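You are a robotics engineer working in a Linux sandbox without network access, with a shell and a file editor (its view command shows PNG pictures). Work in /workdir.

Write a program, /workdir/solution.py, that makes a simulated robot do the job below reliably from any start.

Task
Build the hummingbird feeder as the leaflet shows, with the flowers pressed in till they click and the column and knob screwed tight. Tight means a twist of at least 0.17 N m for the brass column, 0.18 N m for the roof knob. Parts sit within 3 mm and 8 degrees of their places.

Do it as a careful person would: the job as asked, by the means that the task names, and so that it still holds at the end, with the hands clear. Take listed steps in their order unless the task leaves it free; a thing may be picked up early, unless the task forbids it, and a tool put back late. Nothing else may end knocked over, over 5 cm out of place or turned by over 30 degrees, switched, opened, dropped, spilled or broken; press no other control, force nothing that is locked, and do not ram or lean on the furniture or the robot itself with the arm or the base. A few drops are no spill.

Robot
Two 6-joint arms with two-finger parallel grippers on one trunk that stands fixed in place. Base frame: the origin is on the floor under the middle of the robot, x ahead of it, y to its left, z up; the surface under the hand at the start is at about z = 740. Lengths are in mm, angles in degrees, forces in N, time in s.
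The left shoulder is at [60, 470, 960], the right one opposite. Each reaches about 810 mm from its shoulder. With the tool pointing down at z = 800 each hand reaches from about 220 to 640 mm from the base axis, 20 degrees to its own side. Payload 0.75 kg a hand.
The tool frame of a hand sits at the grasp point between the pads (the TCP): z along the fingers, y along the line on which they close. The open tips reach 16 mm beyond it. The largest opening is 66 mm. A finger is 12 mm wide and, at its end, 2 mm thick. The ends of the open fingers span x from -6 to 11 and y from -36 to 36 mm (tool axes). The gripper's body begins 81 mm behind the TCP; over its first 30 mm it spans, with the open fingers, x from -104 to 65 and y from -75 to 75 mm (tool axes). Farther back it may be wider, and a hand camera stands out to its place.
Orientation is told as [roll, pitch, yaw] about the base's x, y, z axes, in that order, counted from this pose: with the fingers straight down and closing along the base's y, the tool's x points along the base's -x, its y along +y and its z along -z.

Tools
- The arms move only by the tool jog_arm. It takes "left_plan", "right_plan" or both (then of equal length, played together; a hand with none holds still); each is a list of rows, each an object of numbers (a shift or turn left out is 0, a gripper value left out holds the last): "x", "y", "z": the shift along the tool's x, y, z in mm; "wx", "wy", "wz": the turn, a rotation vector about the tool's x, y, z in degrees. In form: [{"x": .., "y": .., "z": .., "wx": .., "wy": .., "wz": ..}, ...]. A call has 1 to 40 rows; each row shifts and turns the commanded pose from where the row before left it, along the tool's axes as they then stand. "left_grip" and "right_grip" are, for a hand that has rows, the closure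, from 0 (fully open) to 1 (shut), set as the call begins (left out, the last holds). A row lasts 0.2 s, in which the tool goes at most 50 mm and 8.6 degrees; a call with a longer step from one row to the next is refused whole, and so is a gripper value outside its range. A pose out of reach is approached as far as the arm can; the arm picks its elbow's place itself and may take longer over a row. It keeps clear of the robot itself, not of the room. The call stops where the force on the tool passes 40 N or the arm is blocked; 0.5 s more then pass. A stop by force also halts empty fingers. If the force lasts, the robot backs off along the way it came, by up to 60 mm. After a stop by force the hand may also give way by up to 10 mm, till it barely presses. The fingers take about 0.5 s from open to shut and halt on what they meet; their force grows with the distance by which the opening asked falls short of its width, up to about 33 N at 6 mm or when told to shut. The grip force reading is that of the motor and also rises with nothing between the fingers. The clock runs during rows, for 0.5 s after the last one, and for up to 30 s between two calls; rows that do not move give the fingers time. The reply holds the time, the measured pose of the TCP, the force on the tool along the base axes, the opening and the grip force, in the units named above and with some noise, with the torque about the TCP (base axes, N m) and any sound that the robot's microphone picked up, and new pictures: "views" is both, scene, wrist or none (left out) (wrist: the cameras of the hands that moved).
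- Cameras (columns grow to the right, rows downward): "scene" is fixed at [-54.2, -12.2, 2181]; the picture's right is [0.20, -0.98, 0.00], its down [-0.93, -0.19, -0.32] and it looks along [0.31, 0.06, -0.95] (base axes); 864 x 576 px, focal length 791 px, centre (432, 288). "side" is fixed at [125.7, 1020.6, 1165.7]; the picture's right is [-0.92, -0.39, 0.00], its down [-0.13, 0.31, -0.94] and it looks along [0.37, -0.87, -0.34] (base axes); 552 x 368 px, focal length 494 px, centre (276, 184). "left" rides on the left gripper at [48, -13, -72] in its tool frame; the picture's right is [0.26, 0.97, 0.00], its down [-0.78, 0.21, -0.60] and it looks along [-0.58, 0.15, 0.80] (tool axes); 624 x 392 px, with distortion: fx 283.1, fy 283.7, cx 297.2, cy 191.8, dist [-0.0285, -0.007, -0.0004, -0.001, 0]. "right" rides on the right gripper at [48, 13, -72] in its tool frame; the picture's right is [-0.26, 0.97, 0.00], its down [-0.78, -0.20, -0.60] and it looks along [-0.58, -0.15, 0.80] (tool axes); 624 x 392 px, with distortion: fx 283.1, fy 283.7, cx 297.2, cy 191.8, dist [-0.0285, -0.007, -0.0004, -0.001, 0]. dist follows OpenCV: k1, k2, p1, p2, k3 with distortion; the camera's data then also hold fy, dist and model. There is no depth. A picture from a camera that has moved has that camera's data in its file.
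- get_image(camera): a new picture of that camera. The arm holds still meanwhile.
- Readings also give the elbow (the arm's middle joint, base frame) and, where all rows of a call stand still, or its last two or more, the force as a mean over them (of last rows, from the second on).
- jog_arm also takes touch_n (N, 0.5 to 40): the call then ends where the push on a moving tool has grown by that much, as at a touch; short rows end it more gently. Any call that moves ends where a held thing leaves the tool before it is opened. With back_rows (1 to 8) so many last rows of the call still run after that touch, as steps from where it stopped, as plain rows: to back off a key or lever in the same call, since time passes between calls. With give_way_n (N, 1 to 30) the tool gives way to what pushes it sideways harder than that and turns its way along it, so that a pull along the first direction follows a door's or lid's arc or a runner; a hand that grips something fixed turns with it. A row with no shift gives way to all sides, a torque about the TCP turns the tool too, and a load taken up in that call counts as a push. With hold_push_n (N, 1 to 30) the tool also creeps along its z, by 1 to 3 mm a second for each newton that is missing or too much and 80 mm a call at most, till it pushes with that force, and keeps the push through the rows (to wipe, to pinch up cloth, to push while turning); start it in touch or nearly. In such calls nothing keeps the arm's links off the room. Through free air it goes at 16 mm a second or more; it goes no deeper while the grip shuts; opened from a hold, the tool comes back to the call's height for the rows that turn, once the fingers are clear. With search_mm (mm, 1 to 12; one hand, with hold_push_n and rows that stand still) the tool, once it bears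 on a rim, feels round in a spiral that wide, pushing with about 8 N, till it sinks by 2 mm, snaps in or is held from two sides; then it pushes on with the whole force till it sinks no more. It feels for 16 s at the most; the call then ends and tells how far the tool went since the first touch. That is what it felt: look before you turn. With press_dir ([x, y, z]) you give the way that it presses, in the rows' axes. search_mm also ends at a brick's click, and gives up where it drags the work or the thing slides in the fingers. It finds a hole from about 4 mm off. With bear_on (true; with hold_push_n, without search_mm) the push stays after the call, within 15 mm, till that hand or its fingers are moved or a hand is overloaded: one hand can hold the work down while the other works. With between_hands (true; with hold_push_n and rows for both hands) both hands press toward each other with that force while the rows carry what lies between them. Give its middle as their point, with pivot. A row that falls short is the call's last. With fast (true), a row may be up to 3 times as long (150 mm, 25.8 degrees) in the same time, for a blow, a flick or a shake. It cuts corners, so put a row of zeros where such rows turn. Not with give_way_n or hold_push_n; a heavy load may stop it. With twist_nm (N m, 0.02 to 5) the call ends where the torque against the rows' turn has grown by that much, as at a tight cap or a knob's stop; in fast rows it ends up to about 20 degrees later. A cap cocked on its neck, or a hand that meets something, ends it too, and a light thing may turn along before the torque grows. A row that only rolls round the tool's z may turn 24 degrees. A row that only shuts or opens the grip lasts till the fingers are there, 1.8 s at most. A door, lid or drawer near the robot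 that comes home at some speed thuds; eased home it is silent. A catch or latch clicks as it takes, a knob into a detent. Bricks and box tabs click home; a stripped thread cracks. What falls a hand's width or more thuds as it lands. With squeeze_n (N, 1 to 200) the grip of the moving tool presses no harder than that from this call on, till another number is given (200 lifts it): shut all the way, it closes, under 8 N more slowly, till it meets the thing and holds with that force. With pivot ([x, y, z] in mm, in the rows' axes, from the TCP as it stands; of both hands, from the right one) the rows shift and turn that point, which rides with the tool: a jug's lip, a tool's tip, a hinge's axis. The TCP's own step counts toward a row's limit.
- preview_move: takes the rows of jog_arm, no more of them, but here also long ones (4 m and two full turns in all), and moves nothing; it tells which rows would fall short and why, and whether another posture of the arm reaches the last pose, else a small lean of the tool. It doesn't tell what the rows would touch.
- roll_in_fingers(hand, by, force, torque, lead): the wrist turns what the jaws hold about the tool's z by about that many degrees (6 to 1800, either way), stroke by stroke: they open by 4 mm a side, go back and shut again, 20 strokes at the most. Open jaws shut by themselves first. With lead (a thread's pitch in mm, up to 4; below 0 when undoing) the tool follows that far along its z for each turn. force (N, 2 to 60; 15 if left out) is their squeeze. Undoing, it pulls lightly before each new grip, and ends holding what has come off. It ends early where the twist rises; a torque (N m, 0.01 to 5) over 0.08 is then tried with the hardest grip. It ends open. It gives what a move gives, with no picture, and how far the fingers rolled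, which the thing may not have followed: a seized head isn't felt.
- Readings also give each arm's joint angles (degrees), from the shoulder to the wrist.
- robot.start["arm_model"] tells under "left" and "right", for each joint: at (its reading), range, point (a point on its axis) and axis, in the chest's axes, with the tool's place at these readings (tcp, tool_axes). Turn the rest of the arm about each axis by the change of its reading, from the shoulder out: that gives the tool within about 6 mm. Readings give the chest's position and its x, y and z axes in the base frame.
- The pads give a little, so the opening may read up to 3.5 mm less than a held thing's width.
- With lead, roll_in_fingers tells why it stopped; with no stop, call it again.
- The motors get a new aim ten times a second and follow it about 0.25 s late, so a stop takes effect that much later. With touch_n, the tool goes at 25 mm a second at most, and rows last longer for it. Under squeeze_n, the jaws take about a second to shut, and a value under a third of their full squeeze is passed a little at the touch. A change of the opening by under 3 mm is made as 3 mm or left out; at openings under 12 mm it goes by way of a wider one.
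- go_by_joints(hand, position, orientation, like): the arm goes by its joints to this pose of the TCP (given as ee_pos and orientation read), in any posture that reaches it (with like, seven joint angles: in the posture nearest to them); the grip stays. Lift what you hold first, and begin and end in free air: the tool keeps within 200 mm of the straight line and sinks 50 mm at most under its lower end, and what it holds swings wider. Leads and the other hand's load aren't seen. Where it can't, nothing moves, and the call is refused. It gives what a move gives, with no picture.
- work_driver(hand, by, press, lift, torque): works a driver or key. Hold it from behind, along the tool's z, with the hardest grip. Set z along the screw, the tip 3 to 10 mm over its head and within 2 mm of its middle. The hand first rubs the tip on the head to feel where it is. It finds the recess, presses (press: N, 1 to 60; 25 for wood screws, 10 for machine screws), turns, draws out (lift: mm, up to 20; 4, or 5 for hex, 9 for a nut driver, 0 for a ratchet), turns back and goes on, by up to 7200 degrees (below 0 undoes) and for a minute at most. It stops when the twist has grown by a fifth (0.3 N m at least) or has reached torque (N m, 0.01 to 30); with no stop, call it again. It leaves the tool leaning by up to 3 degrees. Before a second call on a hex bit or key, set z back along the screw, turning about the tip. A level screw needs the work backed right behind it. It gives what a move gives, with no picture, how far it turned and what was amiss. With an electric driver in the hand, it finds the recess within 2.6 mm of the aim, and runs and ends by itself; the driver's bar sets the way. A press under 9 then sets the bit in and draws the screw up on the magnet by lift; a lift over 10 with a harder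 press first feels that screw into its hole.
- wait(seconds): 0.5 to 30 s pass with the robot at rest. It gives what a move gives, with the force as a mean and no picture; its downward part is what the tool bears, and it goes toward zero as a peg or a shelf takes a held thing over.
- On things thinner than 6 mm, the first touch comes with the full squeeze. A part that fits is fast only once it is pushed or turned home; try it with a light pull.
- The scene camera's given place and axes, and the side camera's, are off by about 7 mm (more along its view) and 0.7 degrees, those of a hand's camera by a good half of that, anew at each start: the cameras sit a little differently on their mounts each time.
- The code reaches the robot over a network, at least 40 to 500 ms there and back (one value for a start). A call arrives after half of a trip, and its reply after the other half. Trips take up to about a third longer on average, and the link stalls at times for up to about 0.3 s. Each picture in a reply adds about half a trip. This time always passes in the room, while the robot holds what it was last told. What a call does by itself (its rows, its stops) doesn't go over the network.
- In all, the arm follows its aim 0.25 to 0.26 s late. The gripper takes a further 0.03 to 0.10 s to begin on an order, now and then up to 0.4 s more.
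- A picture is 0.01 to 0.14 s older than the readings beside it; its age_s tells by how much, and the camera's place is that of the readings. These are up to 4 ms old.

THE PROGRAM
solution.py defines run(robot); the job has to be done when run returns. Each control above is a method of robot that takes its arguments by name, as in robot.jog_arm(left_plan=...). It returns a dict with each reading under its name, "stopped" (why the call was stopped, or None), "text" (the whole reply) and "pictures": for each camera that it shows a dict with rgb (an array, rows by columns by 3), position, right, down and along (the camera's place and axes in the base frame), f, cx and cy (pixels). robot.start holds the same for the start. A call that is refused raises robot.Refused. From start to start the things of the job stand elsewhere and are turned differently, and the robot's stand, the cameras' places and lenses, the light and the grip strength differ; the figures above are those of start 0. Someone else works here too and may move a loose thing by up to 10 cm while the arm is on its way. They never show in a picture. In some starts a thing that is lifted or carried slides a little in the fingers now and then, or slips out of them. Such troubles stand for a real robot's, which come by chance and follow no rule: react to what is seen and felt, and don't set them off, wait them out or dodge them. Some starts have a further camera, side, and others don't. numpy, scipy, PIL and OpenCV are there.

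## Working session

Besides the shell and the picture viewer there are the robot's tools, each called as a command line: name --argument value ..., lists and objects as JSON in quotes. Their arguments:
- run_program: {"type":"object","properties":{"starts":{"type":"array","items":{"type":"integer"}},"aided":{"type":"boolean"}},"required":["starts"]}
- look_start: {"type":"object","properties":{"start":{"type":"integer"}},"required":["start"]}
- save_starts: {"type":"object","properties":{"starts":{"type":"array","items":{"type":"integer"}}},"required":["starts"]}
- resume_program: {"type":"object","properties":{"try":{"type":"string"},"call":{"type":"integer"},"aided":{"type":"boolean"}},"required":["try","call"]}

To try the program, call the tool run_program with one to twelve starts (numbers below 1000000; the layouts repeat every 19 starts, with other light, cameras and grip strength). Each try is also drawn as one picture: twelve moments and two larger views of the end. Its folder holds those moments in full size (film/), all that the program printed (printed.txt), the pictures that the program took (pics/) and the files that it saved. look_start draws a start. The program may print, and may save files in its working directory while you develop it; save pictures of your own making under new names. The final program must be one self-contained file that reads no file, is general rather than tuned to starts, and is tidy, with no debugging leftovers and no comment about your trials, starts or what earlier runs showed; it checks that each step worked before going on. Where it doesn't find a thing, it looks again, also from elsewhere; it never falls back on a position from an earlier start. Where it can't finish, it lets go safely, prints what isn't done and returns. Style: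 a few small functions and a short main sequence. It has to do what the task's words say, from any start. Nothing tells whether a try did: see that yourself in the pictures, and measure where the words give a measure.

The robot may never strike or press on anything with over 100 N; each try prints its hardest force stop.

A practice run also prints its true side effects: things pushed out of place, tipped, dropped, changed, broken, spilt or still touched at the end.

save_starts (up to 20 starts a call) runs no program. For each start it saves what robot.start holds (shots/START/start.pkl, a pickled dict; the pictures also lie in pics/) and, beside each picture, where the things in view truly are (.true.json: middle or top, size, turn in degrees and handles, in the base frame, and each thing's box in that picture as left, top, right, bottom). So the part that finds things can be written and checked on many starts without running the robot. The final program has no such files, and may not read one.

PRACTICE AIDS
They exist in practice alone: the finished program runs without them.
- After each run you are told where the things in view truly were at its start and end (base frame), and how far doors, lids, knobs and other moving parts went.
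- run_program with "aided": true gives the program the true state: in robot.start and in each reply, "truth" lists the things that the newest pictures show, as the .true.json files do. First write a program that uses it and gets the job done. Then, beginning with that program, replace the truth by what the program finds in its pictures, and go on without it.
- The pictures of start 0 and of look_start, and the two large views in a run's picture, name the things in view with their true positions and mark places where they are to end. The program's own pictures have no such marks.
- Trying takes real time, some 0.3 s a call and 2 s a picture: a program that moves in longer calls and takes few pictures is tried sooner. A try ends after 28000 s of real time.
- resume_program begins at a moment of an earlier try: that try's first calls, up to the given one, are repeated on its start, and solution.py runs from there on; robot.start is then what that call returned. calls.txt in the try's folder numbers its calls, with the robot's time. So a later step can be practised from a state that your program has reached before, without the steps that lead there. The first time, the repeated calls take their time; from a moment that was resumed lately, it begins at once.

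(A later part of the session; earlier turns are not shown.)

```bash
cd /workdir && ls && cat core.py && cat arm.py
```

```text
__pycache__
arm.py
ba1.py
ba2.py
ba3.py
ba4.py
c1.py
core.py
dump.py
f1.py
f2.py
fing1.py
fing2.py
g1.py
g2.py
geo.py
gfit.py
k1.py
kin0.py
lib0.py
mont.py
pics
runs
shots
solution.py
start0
v
import cv2
import numpy as np
from scipy.ndimage import map_coordinates
from scipy.spatial import ConvexHull
from scipy.spatial.transform import Rotation
UP=np.array([0,0,1.]);TABLE=740.
def turn(v): return Rotation.from_rotvec(v,degrees=True).as_matrix()
def pose(p=(0,0,0),r=(0,0,0)):
    T=np.eye(4);T[:3,:3]=turn(r) if np.ndim(r)==1 else r;T[:3,3]=p;return T
def apply(T,X): return np.asarray(X)@T[:3,:3].T+T[:3,3]
def unit(v): return v/np.linalg.norm(v,axis=-1,keepdims=True)
inv=np.linalg.inv
def ring(r,z,n,at=(0,0),phase=None):
    a=(np.arange(n)+.5)*2*np.pi/n
    return np.c_[at[0]+r*np.cos(a),at[1]+r*np.sin(a),np.full(n,float(z))]
def hull(V):
    E=ConvexHull(V).equations
    return E[np.unique(E.round(4),axis=0,return_index=True)[1]]
def line(a,b,n):
    return a+np.outer((np.arange(n)+.5)/n,b-a),np.tile(unit(b-a),(n,1))
class Solid:
    """frustum; sides=0 round; r = apothem for polygons"""
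    def __init__(s,r0,z0,r1,z1,sides=0,at=(0,0),hole=None,rims='bt',n=None,walls=True):
        s.r0,s.z0,s.r1,s.z1,s.sides,s.at,s.hole,s.walls=r0,z0,r1,z1,sides,np.array(at,float),hole,walls
        k=sides or 24;c=1/np.cos(np.pi/k) if sides else 1
        lo,hi=ring(r0*c,z0,k,at),ring(max(r1,.01)*c,z1,k,at)
        s.planes=hull(np.r_[lo,hi]);X=[np.zeros((0,3))];T=[np.zeros((0,3))]
        for tag,V,r,z in(('b',lo,r0,z0),('t',hi,r1,z1)):
            if tag not in rims: continue
            if sides:
                for a,b in zip(V,np.roll(V,1,0)):
                    x,t=line(a,b,n or 6);X.append(x);T.append(t)
            else:
                m=n or 48;X.append(ring(r,z,m,at));T.append(np.cross(UP,ring(1,0,m)))
        if sides and walls:
            for a,b in zip(lo,hi):
                x,t=line(a,b,6 if z1-z0<60 else 20);X.append(x);T.append(t)
        s.X,s.T=np.concatenate(X),np.concatenate(T)
    def edges(s,eye):
        X,T=[s.X],[s.T]
        if not s.sides and s.walls:
            d=eye[:2]-s.at;r=s.r0+(s.r1-s.r0)*(eye[2]-s.z0)/(s.z1-s.z0);c=np.clip(r/np.linalg.norm(d),-1,1)
            for sg in(-1,1):
                a=np.arctan2(d[1],d[0])+sg*np.arccos(c);u=np.array([np.cos(a),np.sin(a)])
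                x,t=line(np.r_[s.at+s.r0*u,s.z0],np.r_[s.at+s.r1*u,s.z1],6)
                X.append(x if abs(c)<1 else x*np.nan);T.append(t)
        if s.hole is not None: X.append(s.hole.X);T.append(s.hole.T)
        return np.concatenate(X),np.concatenate(T)
def span(planes,X,D,grow):
    num=grow-(X@planes[:,:3].T+planes[:,3]);den=D@planes[:,:3].T
    t=num/np.where(np.abs(den)<1e-9,1e-9,den)
    return np.where(den<=-1e-9,t,-1e9).max(1),np.where(den>-1e-9,t,1e9).min(1)
def hidden(solids,X,eye,grow=-.2):
    D=eye-X;far=np.linalg.norm(D,axis=1);D=D/far[:,None];out=np.zeros(len(X),bool)
    for s in solids:
        a,b=span(s.planes,X,D,grow);a=np.maximum(a,.3);b=np.minimum(b,far);hit=a<b
        if s.hole is not None:
            c,d=span(s.hole.planes,X,D,.3-min(grow,0));hit&=(a<c)|(b>d)
        out|=hit
    return out
class Lump:
    hole=None
    def __init__(s,V): s.planes=hull(np.array(V,float))
FINGER=[[(8,0,16),(8,2,16),(-1,0,16),(-1,2,16),(19.5,5.5,-40),(19.5,26.5,-40),(-29,7.6,-62),(-29,30,-62)],
        [(x,y,z) for x,z in((20,-40),(27,-44),(31,-51),(31,-58),(22,-80),(-20,-80),(-20,-60)) for y in(6.5,36)]]
def fingers(width): return [Lump(np.array(V)*[1,s,1]+[0,s*width/2,0]) for V in FINGER for s in(-1,1)]
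class View:
    def __init__(s,pic,T=None):
        s.K=np.array([[pic['f'],0,pic['cx']],[0,pic.get('fy',pic['f']),pic['cy']],[0,0,1]]);h,w=pic['rgb'].shape[:2]
        m=cv2.initUndistortRectifyMap(s.K,np.array(pic.get('dist',[0]*5),float),None,s.K,(w,h),cv2.CV_32F)
        s.rgb=cv2.remap(pic['rgb'],*m,cv2.INTER_CUBIC,borderMode=cv2.BORDER_REPLICATE);s.size=np.array([w,h])
        s.tone=cv2.GaussianBlur(np.sqrt(s.rgb.astype(np.float32)*255),(0,0),.6)
        s.T=T;s.blockers=[]
    def pixels(s,Y):
        return (Y[...,:2]/np.maximum(Y[...,2:],1))*s.K[[0,1],[0,1]]+s.K[:2,2]
    def project(s,X): return s.pixels(apply(inv(s.T),X))
    def sample(s,img,U):
        U=U.astype(np.float32);sh=U.shape[:-1];U=U.reshape(len(U),-1,2)
        return cv2.remap(img,U,None,cv2.INTER_LINEAR,borderMode=cv2.BORDER_REPLICATE).reshape(sh+img.shape[2:])
def outline(view,solids,T,others=()):
    """visible edge points (part frame), index"""
    eye=apply(inv(T),view.T[:3,3]);E=[s.edges(eye) for s in solids]
    X=np.concatenate([e[0] for e in E]);D=np.concatenate([e[1] for e in E]);ok=np.isfinite(X[:,0]);X=np.nan_to_num(X)
    W=apply(T,X);U=view.project(W);t=view.project(apply(T,X+.1*D))-U
    ok&=((U>4)&(U<view.size-5)).all(1)&~hidden(solids,X,eye)&(np.linalg.norm(t,axis=1)>1e-3)
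    for S,To in list(others)+view.blockers:
        Ti=inv(To);ok&=~hidden(S,apply(Ti,W),apply(Ti,view.T[:3,3]),grow=1.)
    t=unit(t+1e-12)
    return X,U,np.c_[-t[:,1],t[:,0]],ok
def edge_peaks(view,U,N,reach):
    s=np.arange(-reach-1,reach+1.01,.5);Tn=np.c_[N[:,1],-N[:,0]]
    P=sum(view.sample(view.tone,U[:,None]+s[:,None]*N[:,None]+k*Tn[:,None]) for k in(-1,0,1))/3
    G=np.linalg.norm(P[:,2:]-P[:,:-2],axis=2);a,b,c=G[:,:-2],G[:,1:-1],G[:,2:]
    peak=(b>=a)&(b>c)
    return s[2:-2]+.25*(a-c)/np.minimum(a-2*b+c,-1e-6)*peak,b*peak
def best_edges(view,U,N,sigma):
    off,g=edge_peaks(view,U,N,np.ceil(2.5*sigma))
    w=g**2/(g**2+6**2)*np.exp(-.5*(off/sigma)**2);k=w.argmax(1);i=np.arange(len(k))
    return off[i,k],w[i,k]
def draw(view,items,scale=2,col=(0,255,255)):
    im=cv2.resize(view.rgb,None,fx=scale,fy=scale,interpolation=cv2.INTER_CUBIC)
    for S,T in items:
        X,U,N,ok=outline(view,S,T,[o for o in items if o[0] is not S])
        for u in U[ok]: cv2.circle(im,tuple((((u+.5)*scale-.5)*16).astype(int)),10,col,-1,cv2.LINE_AA,4)
    return im
from core import *
import itertools
from scipy.sparse import coo_matrix
from scipy.sparse.csgraph import connected_components
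ELBOW=np.array([59.55,0,300]);UPPER=np.linalg.norm(ELBOW);FORE=300.;HAND=199.8
DOWN=np.diag([-1.,1,-1])
def rz(a): c,s=np.cos(np.radians(a)),np.sin(np.radians(a));return np.array([[c,-s,0],[s,c,0],[0,0,1]])
def ry(a): c,s=np.cos(np.radians(a)),np.sin(np.radians(a));return np.array([[c,0,s],[0,1,0],[-s,0,c]])
def rotvec(R): return Rotation.from_matrix(R[:3,:3]).as_rotvec(degrees=True)
def wrap(a,period=360): return (a+period/2)%period-period/2
def forward(base,q):
    A=rz(q[0])@ry(q[1]);B=A@ry(q[2]);R=B@rz(q[3])@ry(q[4])@rz(q[5])
    return pose(base+A@ELBOW+FORE*B[:,2]+HAND*R[:,2],R)
def backward(base,T):
    w=T[:3,3]-HAND*T[:3,2]-base;d=np.linalg.norm(w);rake=np.arctan2(ELBOW[0],ELBOW[2])
    a=np.arccos(min(1,(UPPER**2+d*d-FORE**2)/(2*UPPER*d)));b=np.arccos(min(1,(d*d-UPPER**2-FORE**2)/(2*UPPER*FORE)))
    q=np.degrees([np.arctan2(w[1],w[0]),np.arctan2(np.hypot(w[0],w[1]),w[2])-a-rake,b+rake])
    M=(rz(q[0])@ry(q[1]+q[2])).T@T[:3,:3]
    return np.r_[q,np.degrees([np.arctan2(M[1,2],M[0,2]),np.arccos(np.clip(M[2,2],-1,1)),np.arctan2(M[2,1],-M[2,0])])]
def read_pose(rep,h): return pose(rep[h+'_ee_pos'],Rotation.from_euler('xyz',rep[h+'_orientation'],degrees=True).as_matrix()@DOWN)
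def camera_pose(pic): return pose(pic['position'],Rotation.from_matrix(np.array([pic['right'],pic['down'],pic['along']]).T).as_matrix())
SPREAD=np.array([1.2,.4,.4,3.5,2,3, 3,3,3,.35,.35,.35, 3,3,3])
class Model:
    def __init__(s,h,start):
        s.h=h;s.shoulder=np.array([60,470 if h=='left' else -470,960.]);s.errors=np.zeros(15)
        s.mount0=inv(read_pose(start,h))@camera_pose(start['pictures'][h])
    def tool(s,q): return forward(s.shoulder+s.errors[12:],q+s.errors[:6])
    def mount(s): return s.mount0@pose(s.errors[6:9],s.errors[9:12])
    def solve(s,T): return backward(s.shoulder+s.errors[12:],T)-s.errors[:6]
    def view(s,rep):
        v=View(rep['pictures'][s.h]);v.arm=s;v.q=backward(s.shoulder,camera_pose(rep['pictures'][s.h])@inv(s.mount0));v.width=rep[s.h+'_width'];place(v);return v
def place(v):
    tool=v.arm.tool(v.q);v.T=tool@v.arm.mount();v.blockers=[(fingers(v.width),tool)]
def rays(v,U): return unit(np.c_[(U-v.K[:2,2])/v.K[[0,1],[0,1]],np.ones(len(U))])
def features(v):
    keys,d=cv2.SIFT_create(contrastThreshold=.02).detectAndCompute(cv2.cvtColor(v.rgb,cv2.COLOR_RGB2GRAY),None)
    D=rays(v,np.array([k.pt for k in keys])-.25);S,T=v.blockers[0];M=inv(T)@v.T
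    ok=~hidden(S,apply(M,300*D),M[:3,3],grow=4)
    return D[ok],np.sqrt(d/d.sum(1,keepdims=True))[ok]
def match(a,b):
    S=a@b.T;j=S.argmax(1);two=np.partition(S,-2,axis=1)[:,-2:]
    i=np.flatnonzero((S.argmax(0)[j]==np.arange(len(a)))&(1-two[:,1]<.6*(1-two[:,0])))
    return np.c_[i,j[i]]
FINGER_EDGES=[((8.46,2.74,14),(16.35,19.67,-25),14),((7.5,0,15.8),(0,-.1,15.4),4),((-2.54,.17,12),(-23.08,5.91,-45),14)]
def finger_edges(width):
    L=[line(np.multiply(a,[1,s,1]),np.multiply(b,[1,s,1]),n) for a,b,n in FINGER_EDGES for s in(-1,1)]
    X,T=(np.concatenate(x) for x in zip(*L));side=np.concatenate([[s]*n for a,b,n in FINGER_EDGES for s in(-1,1)])
    return X+np.outer(side,[0,width/2,0]),T
def descend(residuals,x,spread,scale,steps=1):
    """robust Gauss-Newton"""
    for _ in range(steps):
        r=residuals(x);J=np.array([residuals(x+.01*e)-r for e in np.eye(len(x))]).T/.01
        w=1/(scale**2+r**2)
        x=x-np.linalg.solve(J.T@(J*w[:,None])+np.diag(spread**-2.),J.T@(w*r)+x/spread**2)
    return x
def calibrate(arms,views,tracks=True,fing=True):
    F=[features(v) for v in views];first=np.cumsum([0]+[len(f[0]) for f in F]);D=np.concatenate([f[0] for f in F])
    cam=np.repeat(np.arange(len(views)),np.diff(first))
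    P=[m+first[[i,j]] for i,j in itertools.combinations(range(len(views)),2) if len(m:=match(F[i][1],F[j][1]))>=15]
    P=np.concatenate(P)
    def sight(x):
        for a,e in zip(arms,x.reshape(2,-1)): a.errors=e
        T=np.array([v.arm.tool(v.q)@v.arm.mount() for v in views])
        return T[cam,:3,3],np.einsum('nij,nj->ni',T[cam,:3,:3],D)
    def epipolar(x):
        C,R=sight(x);t=C[P[:,1]]-C[P[:,0]];a,b=np.cross(t,R[P[:,0]]),np.cross(t,R[P[:,1]])
        return 283*(a*R[P[:,1]]).sum(1)/np.sqrt((a*a+b*b).sum(1))
    x=np.zeros(30);spread=np.tile(SPREAD,2)
    for scale in(30,20,12,8,5,3,2,1): x=descend(epipolar,x,spread,scale,2)
    good=P[np.abs(epipolar(x))<1];print(len(P),len(good),end=' ')
    label=connected_components(coo_matrix((np.ones(len(good)),good.T),(len(D),)*2),directed=False)[1]
    use=np.flatnonzero(np.bincount(label)[label]>=3);track=np.unique(label[use],return_inverse=True)[1]
    def bundle(x):
        C,R=(a[use] for a in sight(x));Q=np.eye(3)-R[:,:,None]*R[:,None];S=coo_matrix((np.ones(len(use)),(track,np.arange(len(use))))).tocsr()
        X=np.linalg.solve((S@Q.reshape(-1,9)).reshape(-1,3,3)+1e-9*np.eye(3),(S@np.einsum('nij,nj->ni',Q,C))[...,None])[...,0]
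        return 283*np.cross(unit(X[track]-C),R).ravel()
    still=[]
    for a in arms:
        own=[v for v in views if v.arm is a];m=View.__new__(View);m.__dict__.update(own[0].__dict__);m.tone=np.median([v.tone for v in own],0);still.append(m)
    X,T=finger_edges(66)
    for sg in(8,5,3,2,1,1):
        sight(x);tg=[]
        for m in still:
            m.T=m.arm.mount();U=m.project(X);t=unit(m.project(X+.1*T)-U);N=np.c_[-t[:,1],t[:,0]];off,w=best_edges(m,U,N,sg);tg.append((U+off[:,None]*N,N))
        def both(x):
            r=[bundle(x) if tracks else epipolar(x)]
            for m,(U,N) in zip(still,tg):
                m.T=m.arm.mount();r.append(((m.project(X)-U)*N).sum(1)*fing/sg)
            return np.concatenate(r)
        x=descend(both,x,spread,.5,1)
    r=both(x);print(len(use),np.median(np.abs(r[:-128])).round(2),np.median(np.abs(r[-128:])).round(2))
    for v in views: place(v)
    return x
```

```bash
cd /workdir && cat lib0.py && cat geo.py && cat gfit.py && cat c1.py && cat mont.py && cat dump.py && cat solution.py
```

```text
import numpy as np, pickle, time, os
from scipy.spatial.transform import Rotation as Rot
R0=np.diag([-1.,1,-1])
def ori2R(o): return Rot.from_euler('xyz',o,degrees=True).as_matrix()@R0
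def R2ori(R): return Rot.from_matrix(R@R0.T).as_euler('xyz',degrees=True)
def rows_between(p0,Ra,p1,Rb,step=45,ang=8,n=None):
    rv=Rot.from_matrix(Ra.T@Rb).as_rotvec(degrees=True)
    if n is None: n=max(1,int(np.ceil(max(np.linalg.norm(p1-p0)/step,np.linalg.norm(rv)/ang))))
    rows=[];R=Ra;d=(p1-p0)/n;dR=Rot.from_rotvec(rv/n,degrees=True).as_matrix()
    for i in range(n):
        t=R.T@d
        rows.append(dict(x=float(t[0]),y=float(t[1]),z=float(t[2]),wx=float(rv[0]/n),wy=float(rv[1]/n),wz=float(rv[2]/n)))
        R=R@dR
    return rows
class Dev:
    def __init__(s,robot):
        s.r=robot;s.verbose=False;s.last=robot.start;s.log=[];s.cmd={}
        for h in('left','right'): s.cmd[h]=s.pose(h)
        s.rec('start',robot.start)
    def rec(s,tag,rep):
        s.last={**s.last,**rep}
        s.log.append((tag,rep,{h:(c[0].copy(),c[1].copy()) for h,c in s.cmd.items()}))
    def save(s,n='log.pkl'): pickle.dump(s.log,open(n,'wb'))
    def pose(s,h): return np.array(s.last[h+'_ee_pos'],float),ori2R(s.last[h+'_orientation'])
    def go(s,h,p,R,tag='',step=45,ang=8,**kw):
        p=np.array(p,float)
        if np.shape(R)==(3,): R=ori2R(R)
        rows=rows_between(*s.cmd[h],p,R,step,ang)+[{}]*kw.pop('still',1)
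        while rows:
            k=dict(kw)
            if len(rows)>40: k.pop('views',None)
            rep=s.r.jog_arm(**{h+'_plan':rows[:40]},**k);rows=rows[40:]
        s.cmd[h]=(p,R);s.rec(tag,rep)
        q,Q=s.pose(h)
        if s.verbose: print(tag,h,'cmd',p.round(1),R2ori(R).round(1),'err',(q-p).round(1),Rot.from_matrix(Q@R.T).as_rotvec(degrees=True).round(1),'F',rep[h+'_wrist_force'],'w',rep[h+'_width'],rep['stopped'],'t',rep['clock'])
        return rep
def look_pose(h,target,direction,dist,roll=0):
    """tool pose so that camera looks at target along direction"""
    s=1 if h=='left' else -1
    c=np.array([48,-13*s,-72.]);a=np.array([-.58,.15*s,.8]);a/=np.linalg.norm(a)
    return c,a
SH={'left':np.array([60.,470,960]),'right':np.array([60.,-470,960])}
SG={'left':np.array([-1,1,1,-1,1,-1.]),'right':np.ones(6)}
def Rz(a):c,s=np.cos(a),np.sin(a);return np.array([[c,-s,0],[s,c,0],[0,0,1]])
def Ry(a):c,s=np.cos(a),np.sin(a);return np.array([[c,0,s],[0,1,0],[-s,0,c]])
def Rx(a):c,s=np.cos(a),np.sin(a);return np.array([[1,0,0],[0,c,-s],[0,s,c]])
EL=np.array([59.55,0,300]);L1=np.linalg.norm(EL);A1=np.arctan2(EL[0],EL[2])
def fk(h,q,full=False):
    Ra=Rz(q[0])@Ry(q[1]);e=SH[h]+Ra@EL;Rb=Ra@Ry(q[2]);w=e+300*Rb[:,2]
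    Rc=Rb@Rz(q[3]);Rd=Rc@Ry(q[4]);R=Rd@Rz(q[5]);p=w+199.8*R[:,2]
    if full: return p,R,np.array([SH[h],SH[h],e,w,w,w]),np.array([[0,0,1],Ra[:,1],Ra[:,1],Rb[:,2],Rc[:,1],R[:,2]])
    return p,R
def ik(h,p,R,near=None):
    w=p-199.8*R[:,2]-SH[h];d=np.linalg.norm(w)
    if d>L1+300: return None
    q1=np.arctan2(w[1],w[0]);b=np.arctan2(np.hypot(w[0],w[1]),w[2])
    a=np.arccos((L1**2+d*d-300**2)/(2*L1*d));c=np.arccos((L1**2+300**2-d*d)/(2*L1*300))
    q2=b-a-A1;q3=np.pi-c+A1
    M=(Rz(q1)@Ry(q2+q3)).T@R
    q5=np.arccos(np.clip(M[2,2],-1,1));q4=np.arctan2(M[1,2],M[0,2]);q6=np.arctan2(M[2,1],-M[2,0])
    q=np.array([q1,q2,q3,q4,q5,q6])
    if near is not None:
        alt=np.array([q1,q2,q3,q4+np.pi,-q5,q6+np.pi])
        q,alt=[near+(x-near+np.pi)%(2*np.pi)-np.pi for x in(q,alt)]
        if np.abs(alt-near).sum()<np.abs(q-near).sum(): q=alt
    return q
def readq(h,rep): return np.radians(np.array(rep[h+'_joint angles'])[[0,1,3,4,5,6]])*SG[h]
from core import *
def hub(a,z0,z1,h): return Solid(a,z0,a,z1,4,hole=Solid(h,z0-20,h,z1,4,rims='t',walls=False,n=4),rims='t')
def cup(r,h,ri,fl): return Solid(r,0,r,h,hole=Solid(ri,fl,ri,h,rims='t',walls=False),walls=False)
G=dict(
foot=(dict(r=60,t=10,a=6,h=150,s=4,H=169),lambda r,t,a,h,s,H:[Solid(r,0,r,t,walls=False),Solid(a,t,a,h,4,rims='t',n=3),Solid(s,h,s,H,rims='t',n=10)]),
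moat=(dict(r=40,h=20,ri=36,a=13,H=34,b=7),lambda r,h,ri,a,H,b:[cup(r,h,ri,4),hub(a,4,H,b)]),
spacer=(dict(r=15,H=34,b=9),lambda r,H,b:[Solid(r,0,r,H,hole=Solid(b,-1,b,H,rims='t',walls=False,n=20),n=24)]),
perch=(dict(r=78,ri=72,z=3,a=13,H=20,b=7),lambda r,ri,z,a,H,b:[Solid(r,z-.5,r,z,rims='t',walls=False,hole=Solid(ri,-1,ri,z,rims='t',walls=False)),hub(a,0,H,b)]),
basin=(dict(r=61,h=26,ri=57,a=13,H=28,b=7),lambda r,h,ri,a,H,b:[cup(r,h,ri,4),hub(a,4,H,b)]),
cover=(dict(r=63,t=4,a=13,H=20,b=7,d=44,p=4.5),lambda r,t,a,H,b,d,p:[Solid(r,0,r,t,walls=False),hub(a,t,H,b)]+[Solid(p,1,p,t,at=at,rims='t',walls=False,n=10) for at in((d,0),(-d,0),(0,d),(0,-d))]),
roof=(dict(r=68,t=3,a=14,h=20,H=34,b=5),lambda r,t,a,h,H,b:[Solid(r,0,r,t,walls=False),Solid(r,t,a,h,rims=''),Solid(a,h,a,H,n=24,hole=Solid(b,0,b,H,rims='t',walls=False,n=12))]),
)
NAMES={'foot':'feeder foot','moat':'ant moat','spacer':'bamboo spacer','perch':'perch ring','basin':'nectar basin','cover':'feeder cover','roof':'feeder roof','flower':'feeder flower','column':'brass column','knob':'roof knob'}
from geo import *
from scipy.optimize import least_squares
np.set_printoptions(precision=2,suppress=True,linewidth=200)
def gfit(views,name,T,par,others=(),sigmas=(5,3,2,1.3,1,.8,.8),free=(0,1,2,5),geo_from=2,fixed=(),maxd=330,Ts=None):
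    f=G[name][1];keys=[k for k in par if k not in fixed];par=dict(par)
    if Ts is None: Ts=[np.eye(4)]*len(views)
    for it,sg in enumerate(sigmas):
        S=f(**par);dS=[f(**{**par,k:par[k]+.01}) for k in keys] if it>=geo_from else []
        J=[];r=[];W=[]
        for v,B in zip(views,Ts):
            if np.linalg.norm(v.T[:3,3]-(B@T)[:3,3])>maxd: continue
            X,U,N,ok=outline(v,S,B@T,others)
            if ok.sum()<10: continue
            off,w=best_edges(v,U[ok],N[ok],sg);cols=[]
            for k in free:
                d=np.zeros(6);d[k]=.01;cols.append(v.project(apply(B@T@pose(d[:3],d[3:]),X[ok])))
            eye=apply(inv(B@T),v.T[:3,3])
            for S2 in dS: cols.append(v.project(apply(B@T,np.nan_to_num(np.concatenate([s.edges(eye)[0] for s in S2]))[ok])))
            J.append(np.array([((c-U[ok])*N[ok]).sum(1)/.01 for c in cols]).T);r.append(off);W.append(w)
        J=np.concatenate(J);r=np.concatenate(r);W=np.concatenate(W)
        H=J.T@(J*W[:,None])+np.eye(J.shape[1])*.5;x=np.linalg.solve(H,J.T@(W*r))
        d=np.zeros(6);d[list(free)]=x[:len(free)];T=T@pose(d[:3],d[3:])
        for k,e in zip(keys,x[len(free):]): par[k]+=e
    print(name,T[:3,3],Rotation.from_matrix(T[:3,:3]).as_rotvec(degrees=True),'n',len(r),'meanw',W.mean().round(2),'rms',np.sqrt((W*r*r).sum()/W.sum()).round(2),{k:round(float(v),2) for k,v in par.items()})
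    return T,par
from arm import *
import pickle,time
np.set_printoptions(precision=2,suppress=True,linewidth=200)
for run in('004_start0','004_start3','004_start15'):
    L=pickle.load(open(f'runs/{run}/log.pkl','rb'));arms=[Model(h,L[0][1]) for h in('left','right')]
    allv=[a.view(r) for a in arms for t,r,c in L if t=='cal' and a.h in r['pictures']]
    Rs,ps,X,cnt=pickle.load(open(f'v/ba_{run}.pkl','rb'))
    hi=[[v for v in allv if v.arm is a and v.arm.tool(v.q)[2,3]>900] for a in arms];print([len(h) for h in hi])
    for sub,kw in((slice(0,8),{}),(slice(0,8),dict(tracks=False)),(slice(-8,None),{}),(slice(0,None),{})):
        for a in arms:a.errors=np.zeros(15)
        for v in allv:place(v)
        t=time.time();x=calibrate(arms,hi[0][sub]+hi[1][sub],**kw)
        for v in allv:place(v)
        k=cnt>70;A=np.array([v.T[:3,3] for v in allv])[k];B=ps[k];Rm=Rotation.from_matrix(np.array([v.T[:3,:3] for v in allv])[k]@np.swapaxes(Rs[k],1,2))
        Rg=Rm.mean();B2=Rg.apply(B-B.mean(0));sc=((A-A.mean(0))*B2).sum()/(B2**2).sum()
        print('  ',round(time.time()-t),'s scale',round(sc,4),'pos',(A-A.mean(0)-sc*B2).std(0),'rot',(Rm*Rg.inv()).as_rotvec(degrees=True).std(0),'g',Rg.as_rotvec(degrees=True));print('     ',x[:15]);print('     ',x[15:])
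import sys
from PIL import Image, ImageDraw
def mont(files,out,cols=2,scale=1.0,crop=None,rot=0):
    ims=[]
    for f in files:
        i=Image.open(f).convert('RGB') if isinstance(f,str) else Image.fromarray(f)
        if crop: i=i.crop(crop)
        if rot: i=i.rotate(rot)
        if scale!=1: i=i.resize((int(i.width*scale),int(i.height*scale)),Image.BICUBIC)
        if isinstance(f,str): ImageDraw.Draw(i).text((3,3),f.split('/')[-1],fill=(255,0,255))
        ims.append(i)
    w=max(i.width for i in ims);h=max(i.height for i in ims)
    W=Image.new('RGB',(w*cols,h*((len(ims)+cols-1)//cols)))
    for j,i in enumerate(ims): W.paste(i,((j%cols)*w,(j//cols)*h))
    W.save(out)
if __name__=='__main__':
    import argparse
    a=argparse.ArgumentParser();a.add_argument('f',nargs='+');a.add_argument('-c',type=int,default=2);a.add_argument('-s',type=float,default=1);a.add_argument('-o',default='v/m.png');a.add_argument('--crop',type=int,nargs=4);a.add_argument('-r',type=int,default=0)
    a=a.parse_args();mont(a.f,a.o,a.c,a.s,a.crop,a.r)
import json,glob,sys
for s in range(19):
    th={}
    for f in sorted(glob.glob(f'shots/{s}/pics/*.true.json')):
        for t in json.load(open(f))['things']:
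            th[(t['name'],tuple(t['centre']))]=t
    print('== start',s,[f.split('_')[-1][:-10] for f in glob.glob(f'shots/{s}/pics/*.true.json')])
    for k,t in sorted(th.items()):
        print('  ',t['name'],t['centre'],t['size'],t['yaw'],t['tilt'],t['foot_top_z'],{k:v for k,v in t.items() if k not in('name','centre','size','yaw','tilt','foot_top_z','box')} or '')
import sys,os,time
sys.path.insert(0,'/workdir')
from lib0 import *
def run(robot):
    d=Dev(robot)
    for h,p,o in(('right',[380,-60,950],[0,0,30]),('right',[400,-400,850],[0,0,0]),('left',[400,200,850],[-20,-10,-30])):
        d.go(h,p,o,'pre')
        q0=ik(h,*d.cmd[h],readq(h,d.last))
        for a in list(np.arange(0,2.5,.25))+list(np.arange(2.5,-2.5,-.25))+list(np.arange(-2.5,1.5,.25))+[1.25]*3+[1.3,1.35,1.4,1.45,1.5,1.55,1.6,1.65,1.7,0,0,0]:
            d.go(h,*fk(h,q0+np.radians(a)),'step'+h,still=0)
    # fingers at several openings
    for h,s in(('left',1),('right',-1)):
        d.go(h,[400,300*s,900],[0,0,0])
        for g in(0,.25,.5,.65,.8,1,0):
            d.go(h,[400,300*s,900],[0,0,0],'grip',views='wrist',**{h+'_grip':g},still=4)
    # the hands look at each other
    d.go('right',[380,-100,1000],[0,0,0])
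    d.go('left',[380,200,1000],[0,0,0])
    d.go('left',[380,120,1000],[-45,0,0]);
    d.go('left',[380,120,1000],ori2R([-45,0,0])@Rz(np.radians(90)),'look',views='both')
    for yaw in(0,45,90):
        d.go('right',[380,-100,1000],[0,0,yaw])
        d.rec('look',robot.get_image(camera='left'))
    d.save()
```

View /workdir/start0/pics/000_scene.png

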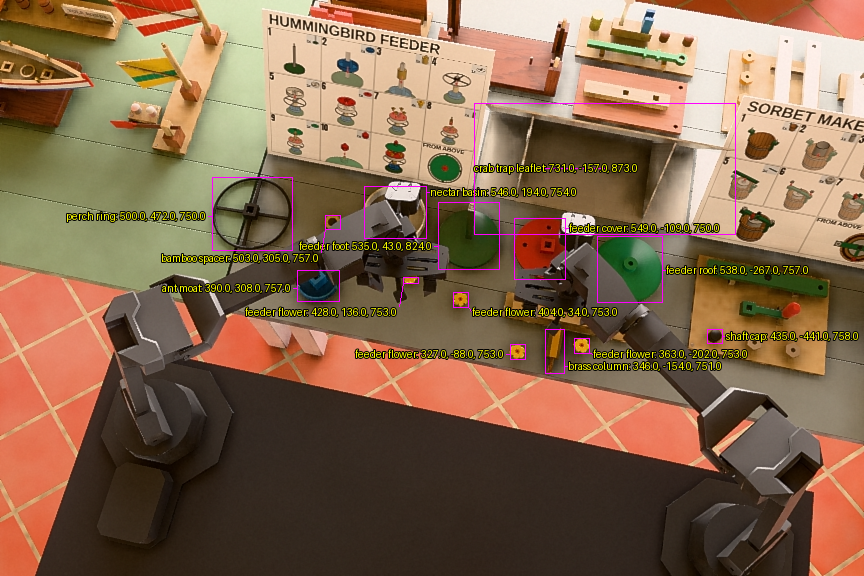

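```bash
cd /workdir && ls runs runs/003_start0/pics v && python3 dump.py | head -60
```

```text
runs:
002_start2
003_start0
004_start0
004_start15
004_start3
005_start0

runs/003_start0/pics:
000_left.json
000_left.png
000_right.json
000_right.png
000_scene.json
000_scene.png
000_side.json
000_side.png
001_left.json
001_left.png
002_left.json
002_left.png
003_left.json
003_left.png
005_left.json
005_left.png
006_left.json
006_left.png
007_left.json
007_left.png
009_left.json
009_left.png
010_left.json
010_left.png
011_left.json
011_left.png
014_left.json
014_left.png
017_right.json
017_right.png
018_right.json
018_right.png
019_right.json
019_right.png
021_right.json
021_right.png

v:
a.png
b.png
ba_004_start0.pkl
ba_004_start15.pkl
ba_004_start3.pkl
gauge.pkl
leaf.png
m_004_start0.pkl
m_004_start15.pkl
m_004_start3.pkl
mask_left.png
mask_right.png
sc0.png
sc12.png
sc16.png
sc4.png
sc8.png
views0.pkl
== start 0 ['side', 'scene', 'right', 'left']
   ant moat [390.0, 308.0, 757.0] [80.0, 80.0, 34.0] -125.0 0 [740.0, 774.0] 
   bamboo spacer [503.0, 305.0, 757.0] [30.0, 30.0, 34.0] 70.0 0 [740.0, 774.0] 
   brass column [346.0, -154.0, 751.0] [25.0, 25.0, 84.0] -180.0 93 [737.0, 766.0] 
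   crab trap leaflet [731.0, -157.0, 873.0] [420.0, 193.0, 265.0] 90.0 0 [740.0, 1005.0] 
   feeder cover [549.0, -109.0, 750.0] [126.0, 126.0, 20.0] -86.0 0 [740.0, 760.0] 
   feeder flower [327.0, -88.0, 753.0] [28.0, 28.0, 27.0] -63.0 0 [740.0, 767.0] 
   feeder flower [363.0, -202.0, 753.0] [28.0, 28.0, 27.0] 90.0 0 [740.0, 767.0] 
   feeder flower [404.0, 34.0, 753.0] [28.0, 28.0, 27.0] -102.0 0 [740.0, 767.0] 
   feeder flower [428.0, 136.0, 753.0] [28.0, 28.0, 27.0] 38.0 0 [740.0, 767.0] 
   feeder foot [535.0, 43.0, 824.0] [120.0, 120.0, 169.0] -90.0 0 [740.0, 909.0] 
   feeder roof [538.0, -267.0, 757.0] [136.0, 136.0, 34.0] -90.0 0 [740.0, 774.0] 
   nectar basin [546.0, 194.0, 754.0] [122.0, 122.0, 28.0] -86.0 0 [740.0, 768.0] 
   perch ring [500.0, 472.0, 750.0] [156.0, 156.0, 20.0] 92.0 0 [740.0, 760.0] 
   roof knob [436.0, -325.0, 763.0] [29.0, 29.0, 30.0] 165.0 0 [748.0, 778.0] 
   shaft cap [435.0, -441.0, 758.0] [22.0, 22.0, 20.0] -90.0 0 [748.0, 768.0] 
== start 1 ['side', 'scene', 'right', 'left']
   ant moat [325.0, 238.0, 757.0] [80.0, 80.0, 34.0] -18.0 0 [740.0, 774.0] 
   bamboo spacer [305.0, -146.0, 757.0] [30.0, 30.0, 34.0] 97.0 0 [740.0, 774.0] 
   brass column [297.0, -251.0, 751.0] [25.0, 25.0, 84.0] -1.0 93 [737.0, 766.0] 
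   crab trap leaflet [681.0, -207.0, 873.0] [420.0, 193.0, 265.0] 90.0 0 [740.0, 1005.0] 
   feeder cover [483.0, -152.0, 750.0] [126.0, 126.0, 20.0] -15.0 0 [740.0, 760.0] 
   feeder flower [284.0, -349.0, 753.0] [28.0, 28.0, 27.0] 155.0 0 [740.0, 767.0] 
   feeder flower [301.0, -62.0, 753.0] [28.0, 28.0, 27.0] -137.0 0 [740.0, 767.0] 
   feeder flower [331.0, 46.0, 753.0] [28.0, 28.0, 27.0] -153.0 0 [740.0, 767.0] 
   feeder flower [391.0, 131.0, 753.0] [28.0, 28.0, 27.0] 153.0 0 [740.0, 767.0] 
   feeder foot [457.0, 11.0, 824.0] [120.0, 120.0, 169.0] -98.0 0 [740.0, 909.0] 
   feeder roof [484.0, -337.0, 757.0] [136.0, 136.0, 34.0] -90.0 0 [740.0, 774.0] 
   nectar basin [496.0, 157.0, 754.0] [122.0, 122.0, 28.0] -90.0 0 [740.0, 768.0] 
   perch ring [478.0, 327.0, 750.0] [156.0, 156.0, 20.0] -90.0 0 [740.0, 760.0] 
   roof knob [354.0, -75.0, 755.0] [29.0, 29.0, 30.0] -75.0 0 [740.0, 770.0] 
   shaft cap [385.0, -491.0, 758.0] [22.0, 22.0, 20.0] -90.0 0 [748.0, 768.0] 
   steel thumb nut [385.0, -561.0, 757.0] [29.0, 25.0, 18.0] -90.0 0 [748.0, 766.0] 
== start 2 ['side', 'scene', 'right', 'left']
   ant moat [359.0, 263.0, 757.0] [80.0, 80.0, 34.0] -88.0 0 [740.0, 774.0] 
   bamboo spacer [349.0, 101.0, 757.0] [30.0, 30.0, 34.0] -77.0 0 [740.0, 774.0] 
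   brass column [360.0, -217.0, 752.0] [25.0, 25.0, 84.0] 17.0 91 [739.0, 765.0] 
   feeder cover [536.0, -114.0, 750.0] [126.0, 126.0, 20.0] -93.0 0 [740.0, 760.0] 
   feeder flower [339.0, -14.0, 753.0] [28.0, 28.0, 27.0] -51.0 0 [740.0, 767.0] 
   feeder flower [343.0, -135.0, 753.0] [28.0, 28.0, 27.0] -60.0 0 [740.0, 767.0] 
   feeder flower [355.0, 171.0, 753.0] [28.0, 28.0, 27.0] -95.0 0 [740.0, 767.0] 
   feeder flower [551.0, -380.0, 753.0] [28.0, 28.0, 27.0] 5.0 0 [740.0, 767.0] 
   feeder foot [519.0, 43.0, 824.0] [120.0, 120.0, 169.0] -88.0 0 [740.0, 909.0] 
   feeder roof [542.0, -273.0, 757.0] [136.0, 136.0, 34.0] -88.0 0 [740.0, 774.0] 
   hummingbird feeder leaflet [729.0, 267.0, 873.0] [420.0, 193.0, 265.0] -90.0 0 [740.0, 1005.0] 
   nectar basin [544.0, 235.0, 754.0] [122.0, 122.0, 28.0] -89.0 0 [740.0, 768.0] 
   perch ring [475.0, 461.0, 750.0] [156.0, 156.0, 20.0] -135.0 0 [740.0, 760.0] 
   roof knob [375.0, -368.0, 755.0] [29.0, 29.0, 30.0] -140.0 0 [740.0, 770.0] 
   shaft cap [435.0, -441.0, 758.0] [22.0, 22.0, 20.0] -90.0 0 [748.0, 768.0] 
   steel thumb nut [435.0, -511.0, 757.0] [29.0, 25.0, 18.0] -90.0 0 [748.0, 766.0] 
== start 3 ['side', 'scene', 'right', 'left']
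   ant moat [381.0, 239.0, 757.0] [80.0, 80.0, 34.0] -67.0 0 [740.0, 774.0] 
   bamboo spacer [353.0, -84.0, 757.0] [30.0, 30.0, 34.0] 77.0 0 [740.0, 774.0] 
   brass column [332.0, -276.0, 751.0] [25.0, 25.0, 84.0] -179.0 93 [737.0, 766.0] 
   feeder cover [552.0, -99.0, 750.0] [126.0, 126.0, 20.0] -88.0 0 [740.0, 760.0] 
   feeder flower [334.0, -147.0, 753.0] [28.0, 28.0, 27.0] -100.0 0 [740.0, 767.0] 
   feeder flower [382.0, -152.0, 749.0] [28.0, 28.0, 27.0] -48.0 65 [727.0, 770.0] 
   feeder flower [513.0, -367.0, 753.0] [28.0, 28.0, 27.0] 158.0 0 [740.0, 767.0] 
   feeder flower [532.0, 35.0, 753.0] [28.0, 28.0, 27.0] 90.0 0 [740.0, 767.0] 
   feeder foot [425.0, 57.0, 824.0] [120.0, 120.0, 169.0] -87.0 0 [740.0, 909.0] Traceback (most recent call last):
  File "/workdir/dump.py", line 9, in <module>
    print('  ',t['name'],t['centre'],t['size'],t['yaw'],t['tilt'],t['foot_top_z'],{k:v for k,v in t.items() if k not in('name','centre','size','yaw','tilt','foot_top_z','box')} or '')
    ~~~~~^^^^^^^^^^^^^^^^^^^^^^^^^^^^^^^^^^^^^^^^^^^^^^^^^^^^^^^^^^^^^^^^^^^^^^^^^^^^^^^^^^^^^^^^^^^^^^^^^^^^^^^^^^^^^^^^^^^^^^^^^^^^^^^^^^^^^^^^^^^^^^^^^^^^^^^^^^^^^^^^^^^^^^^^^^^^^^
BrokenPipeError: [Errno 32] Broken pipe
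```

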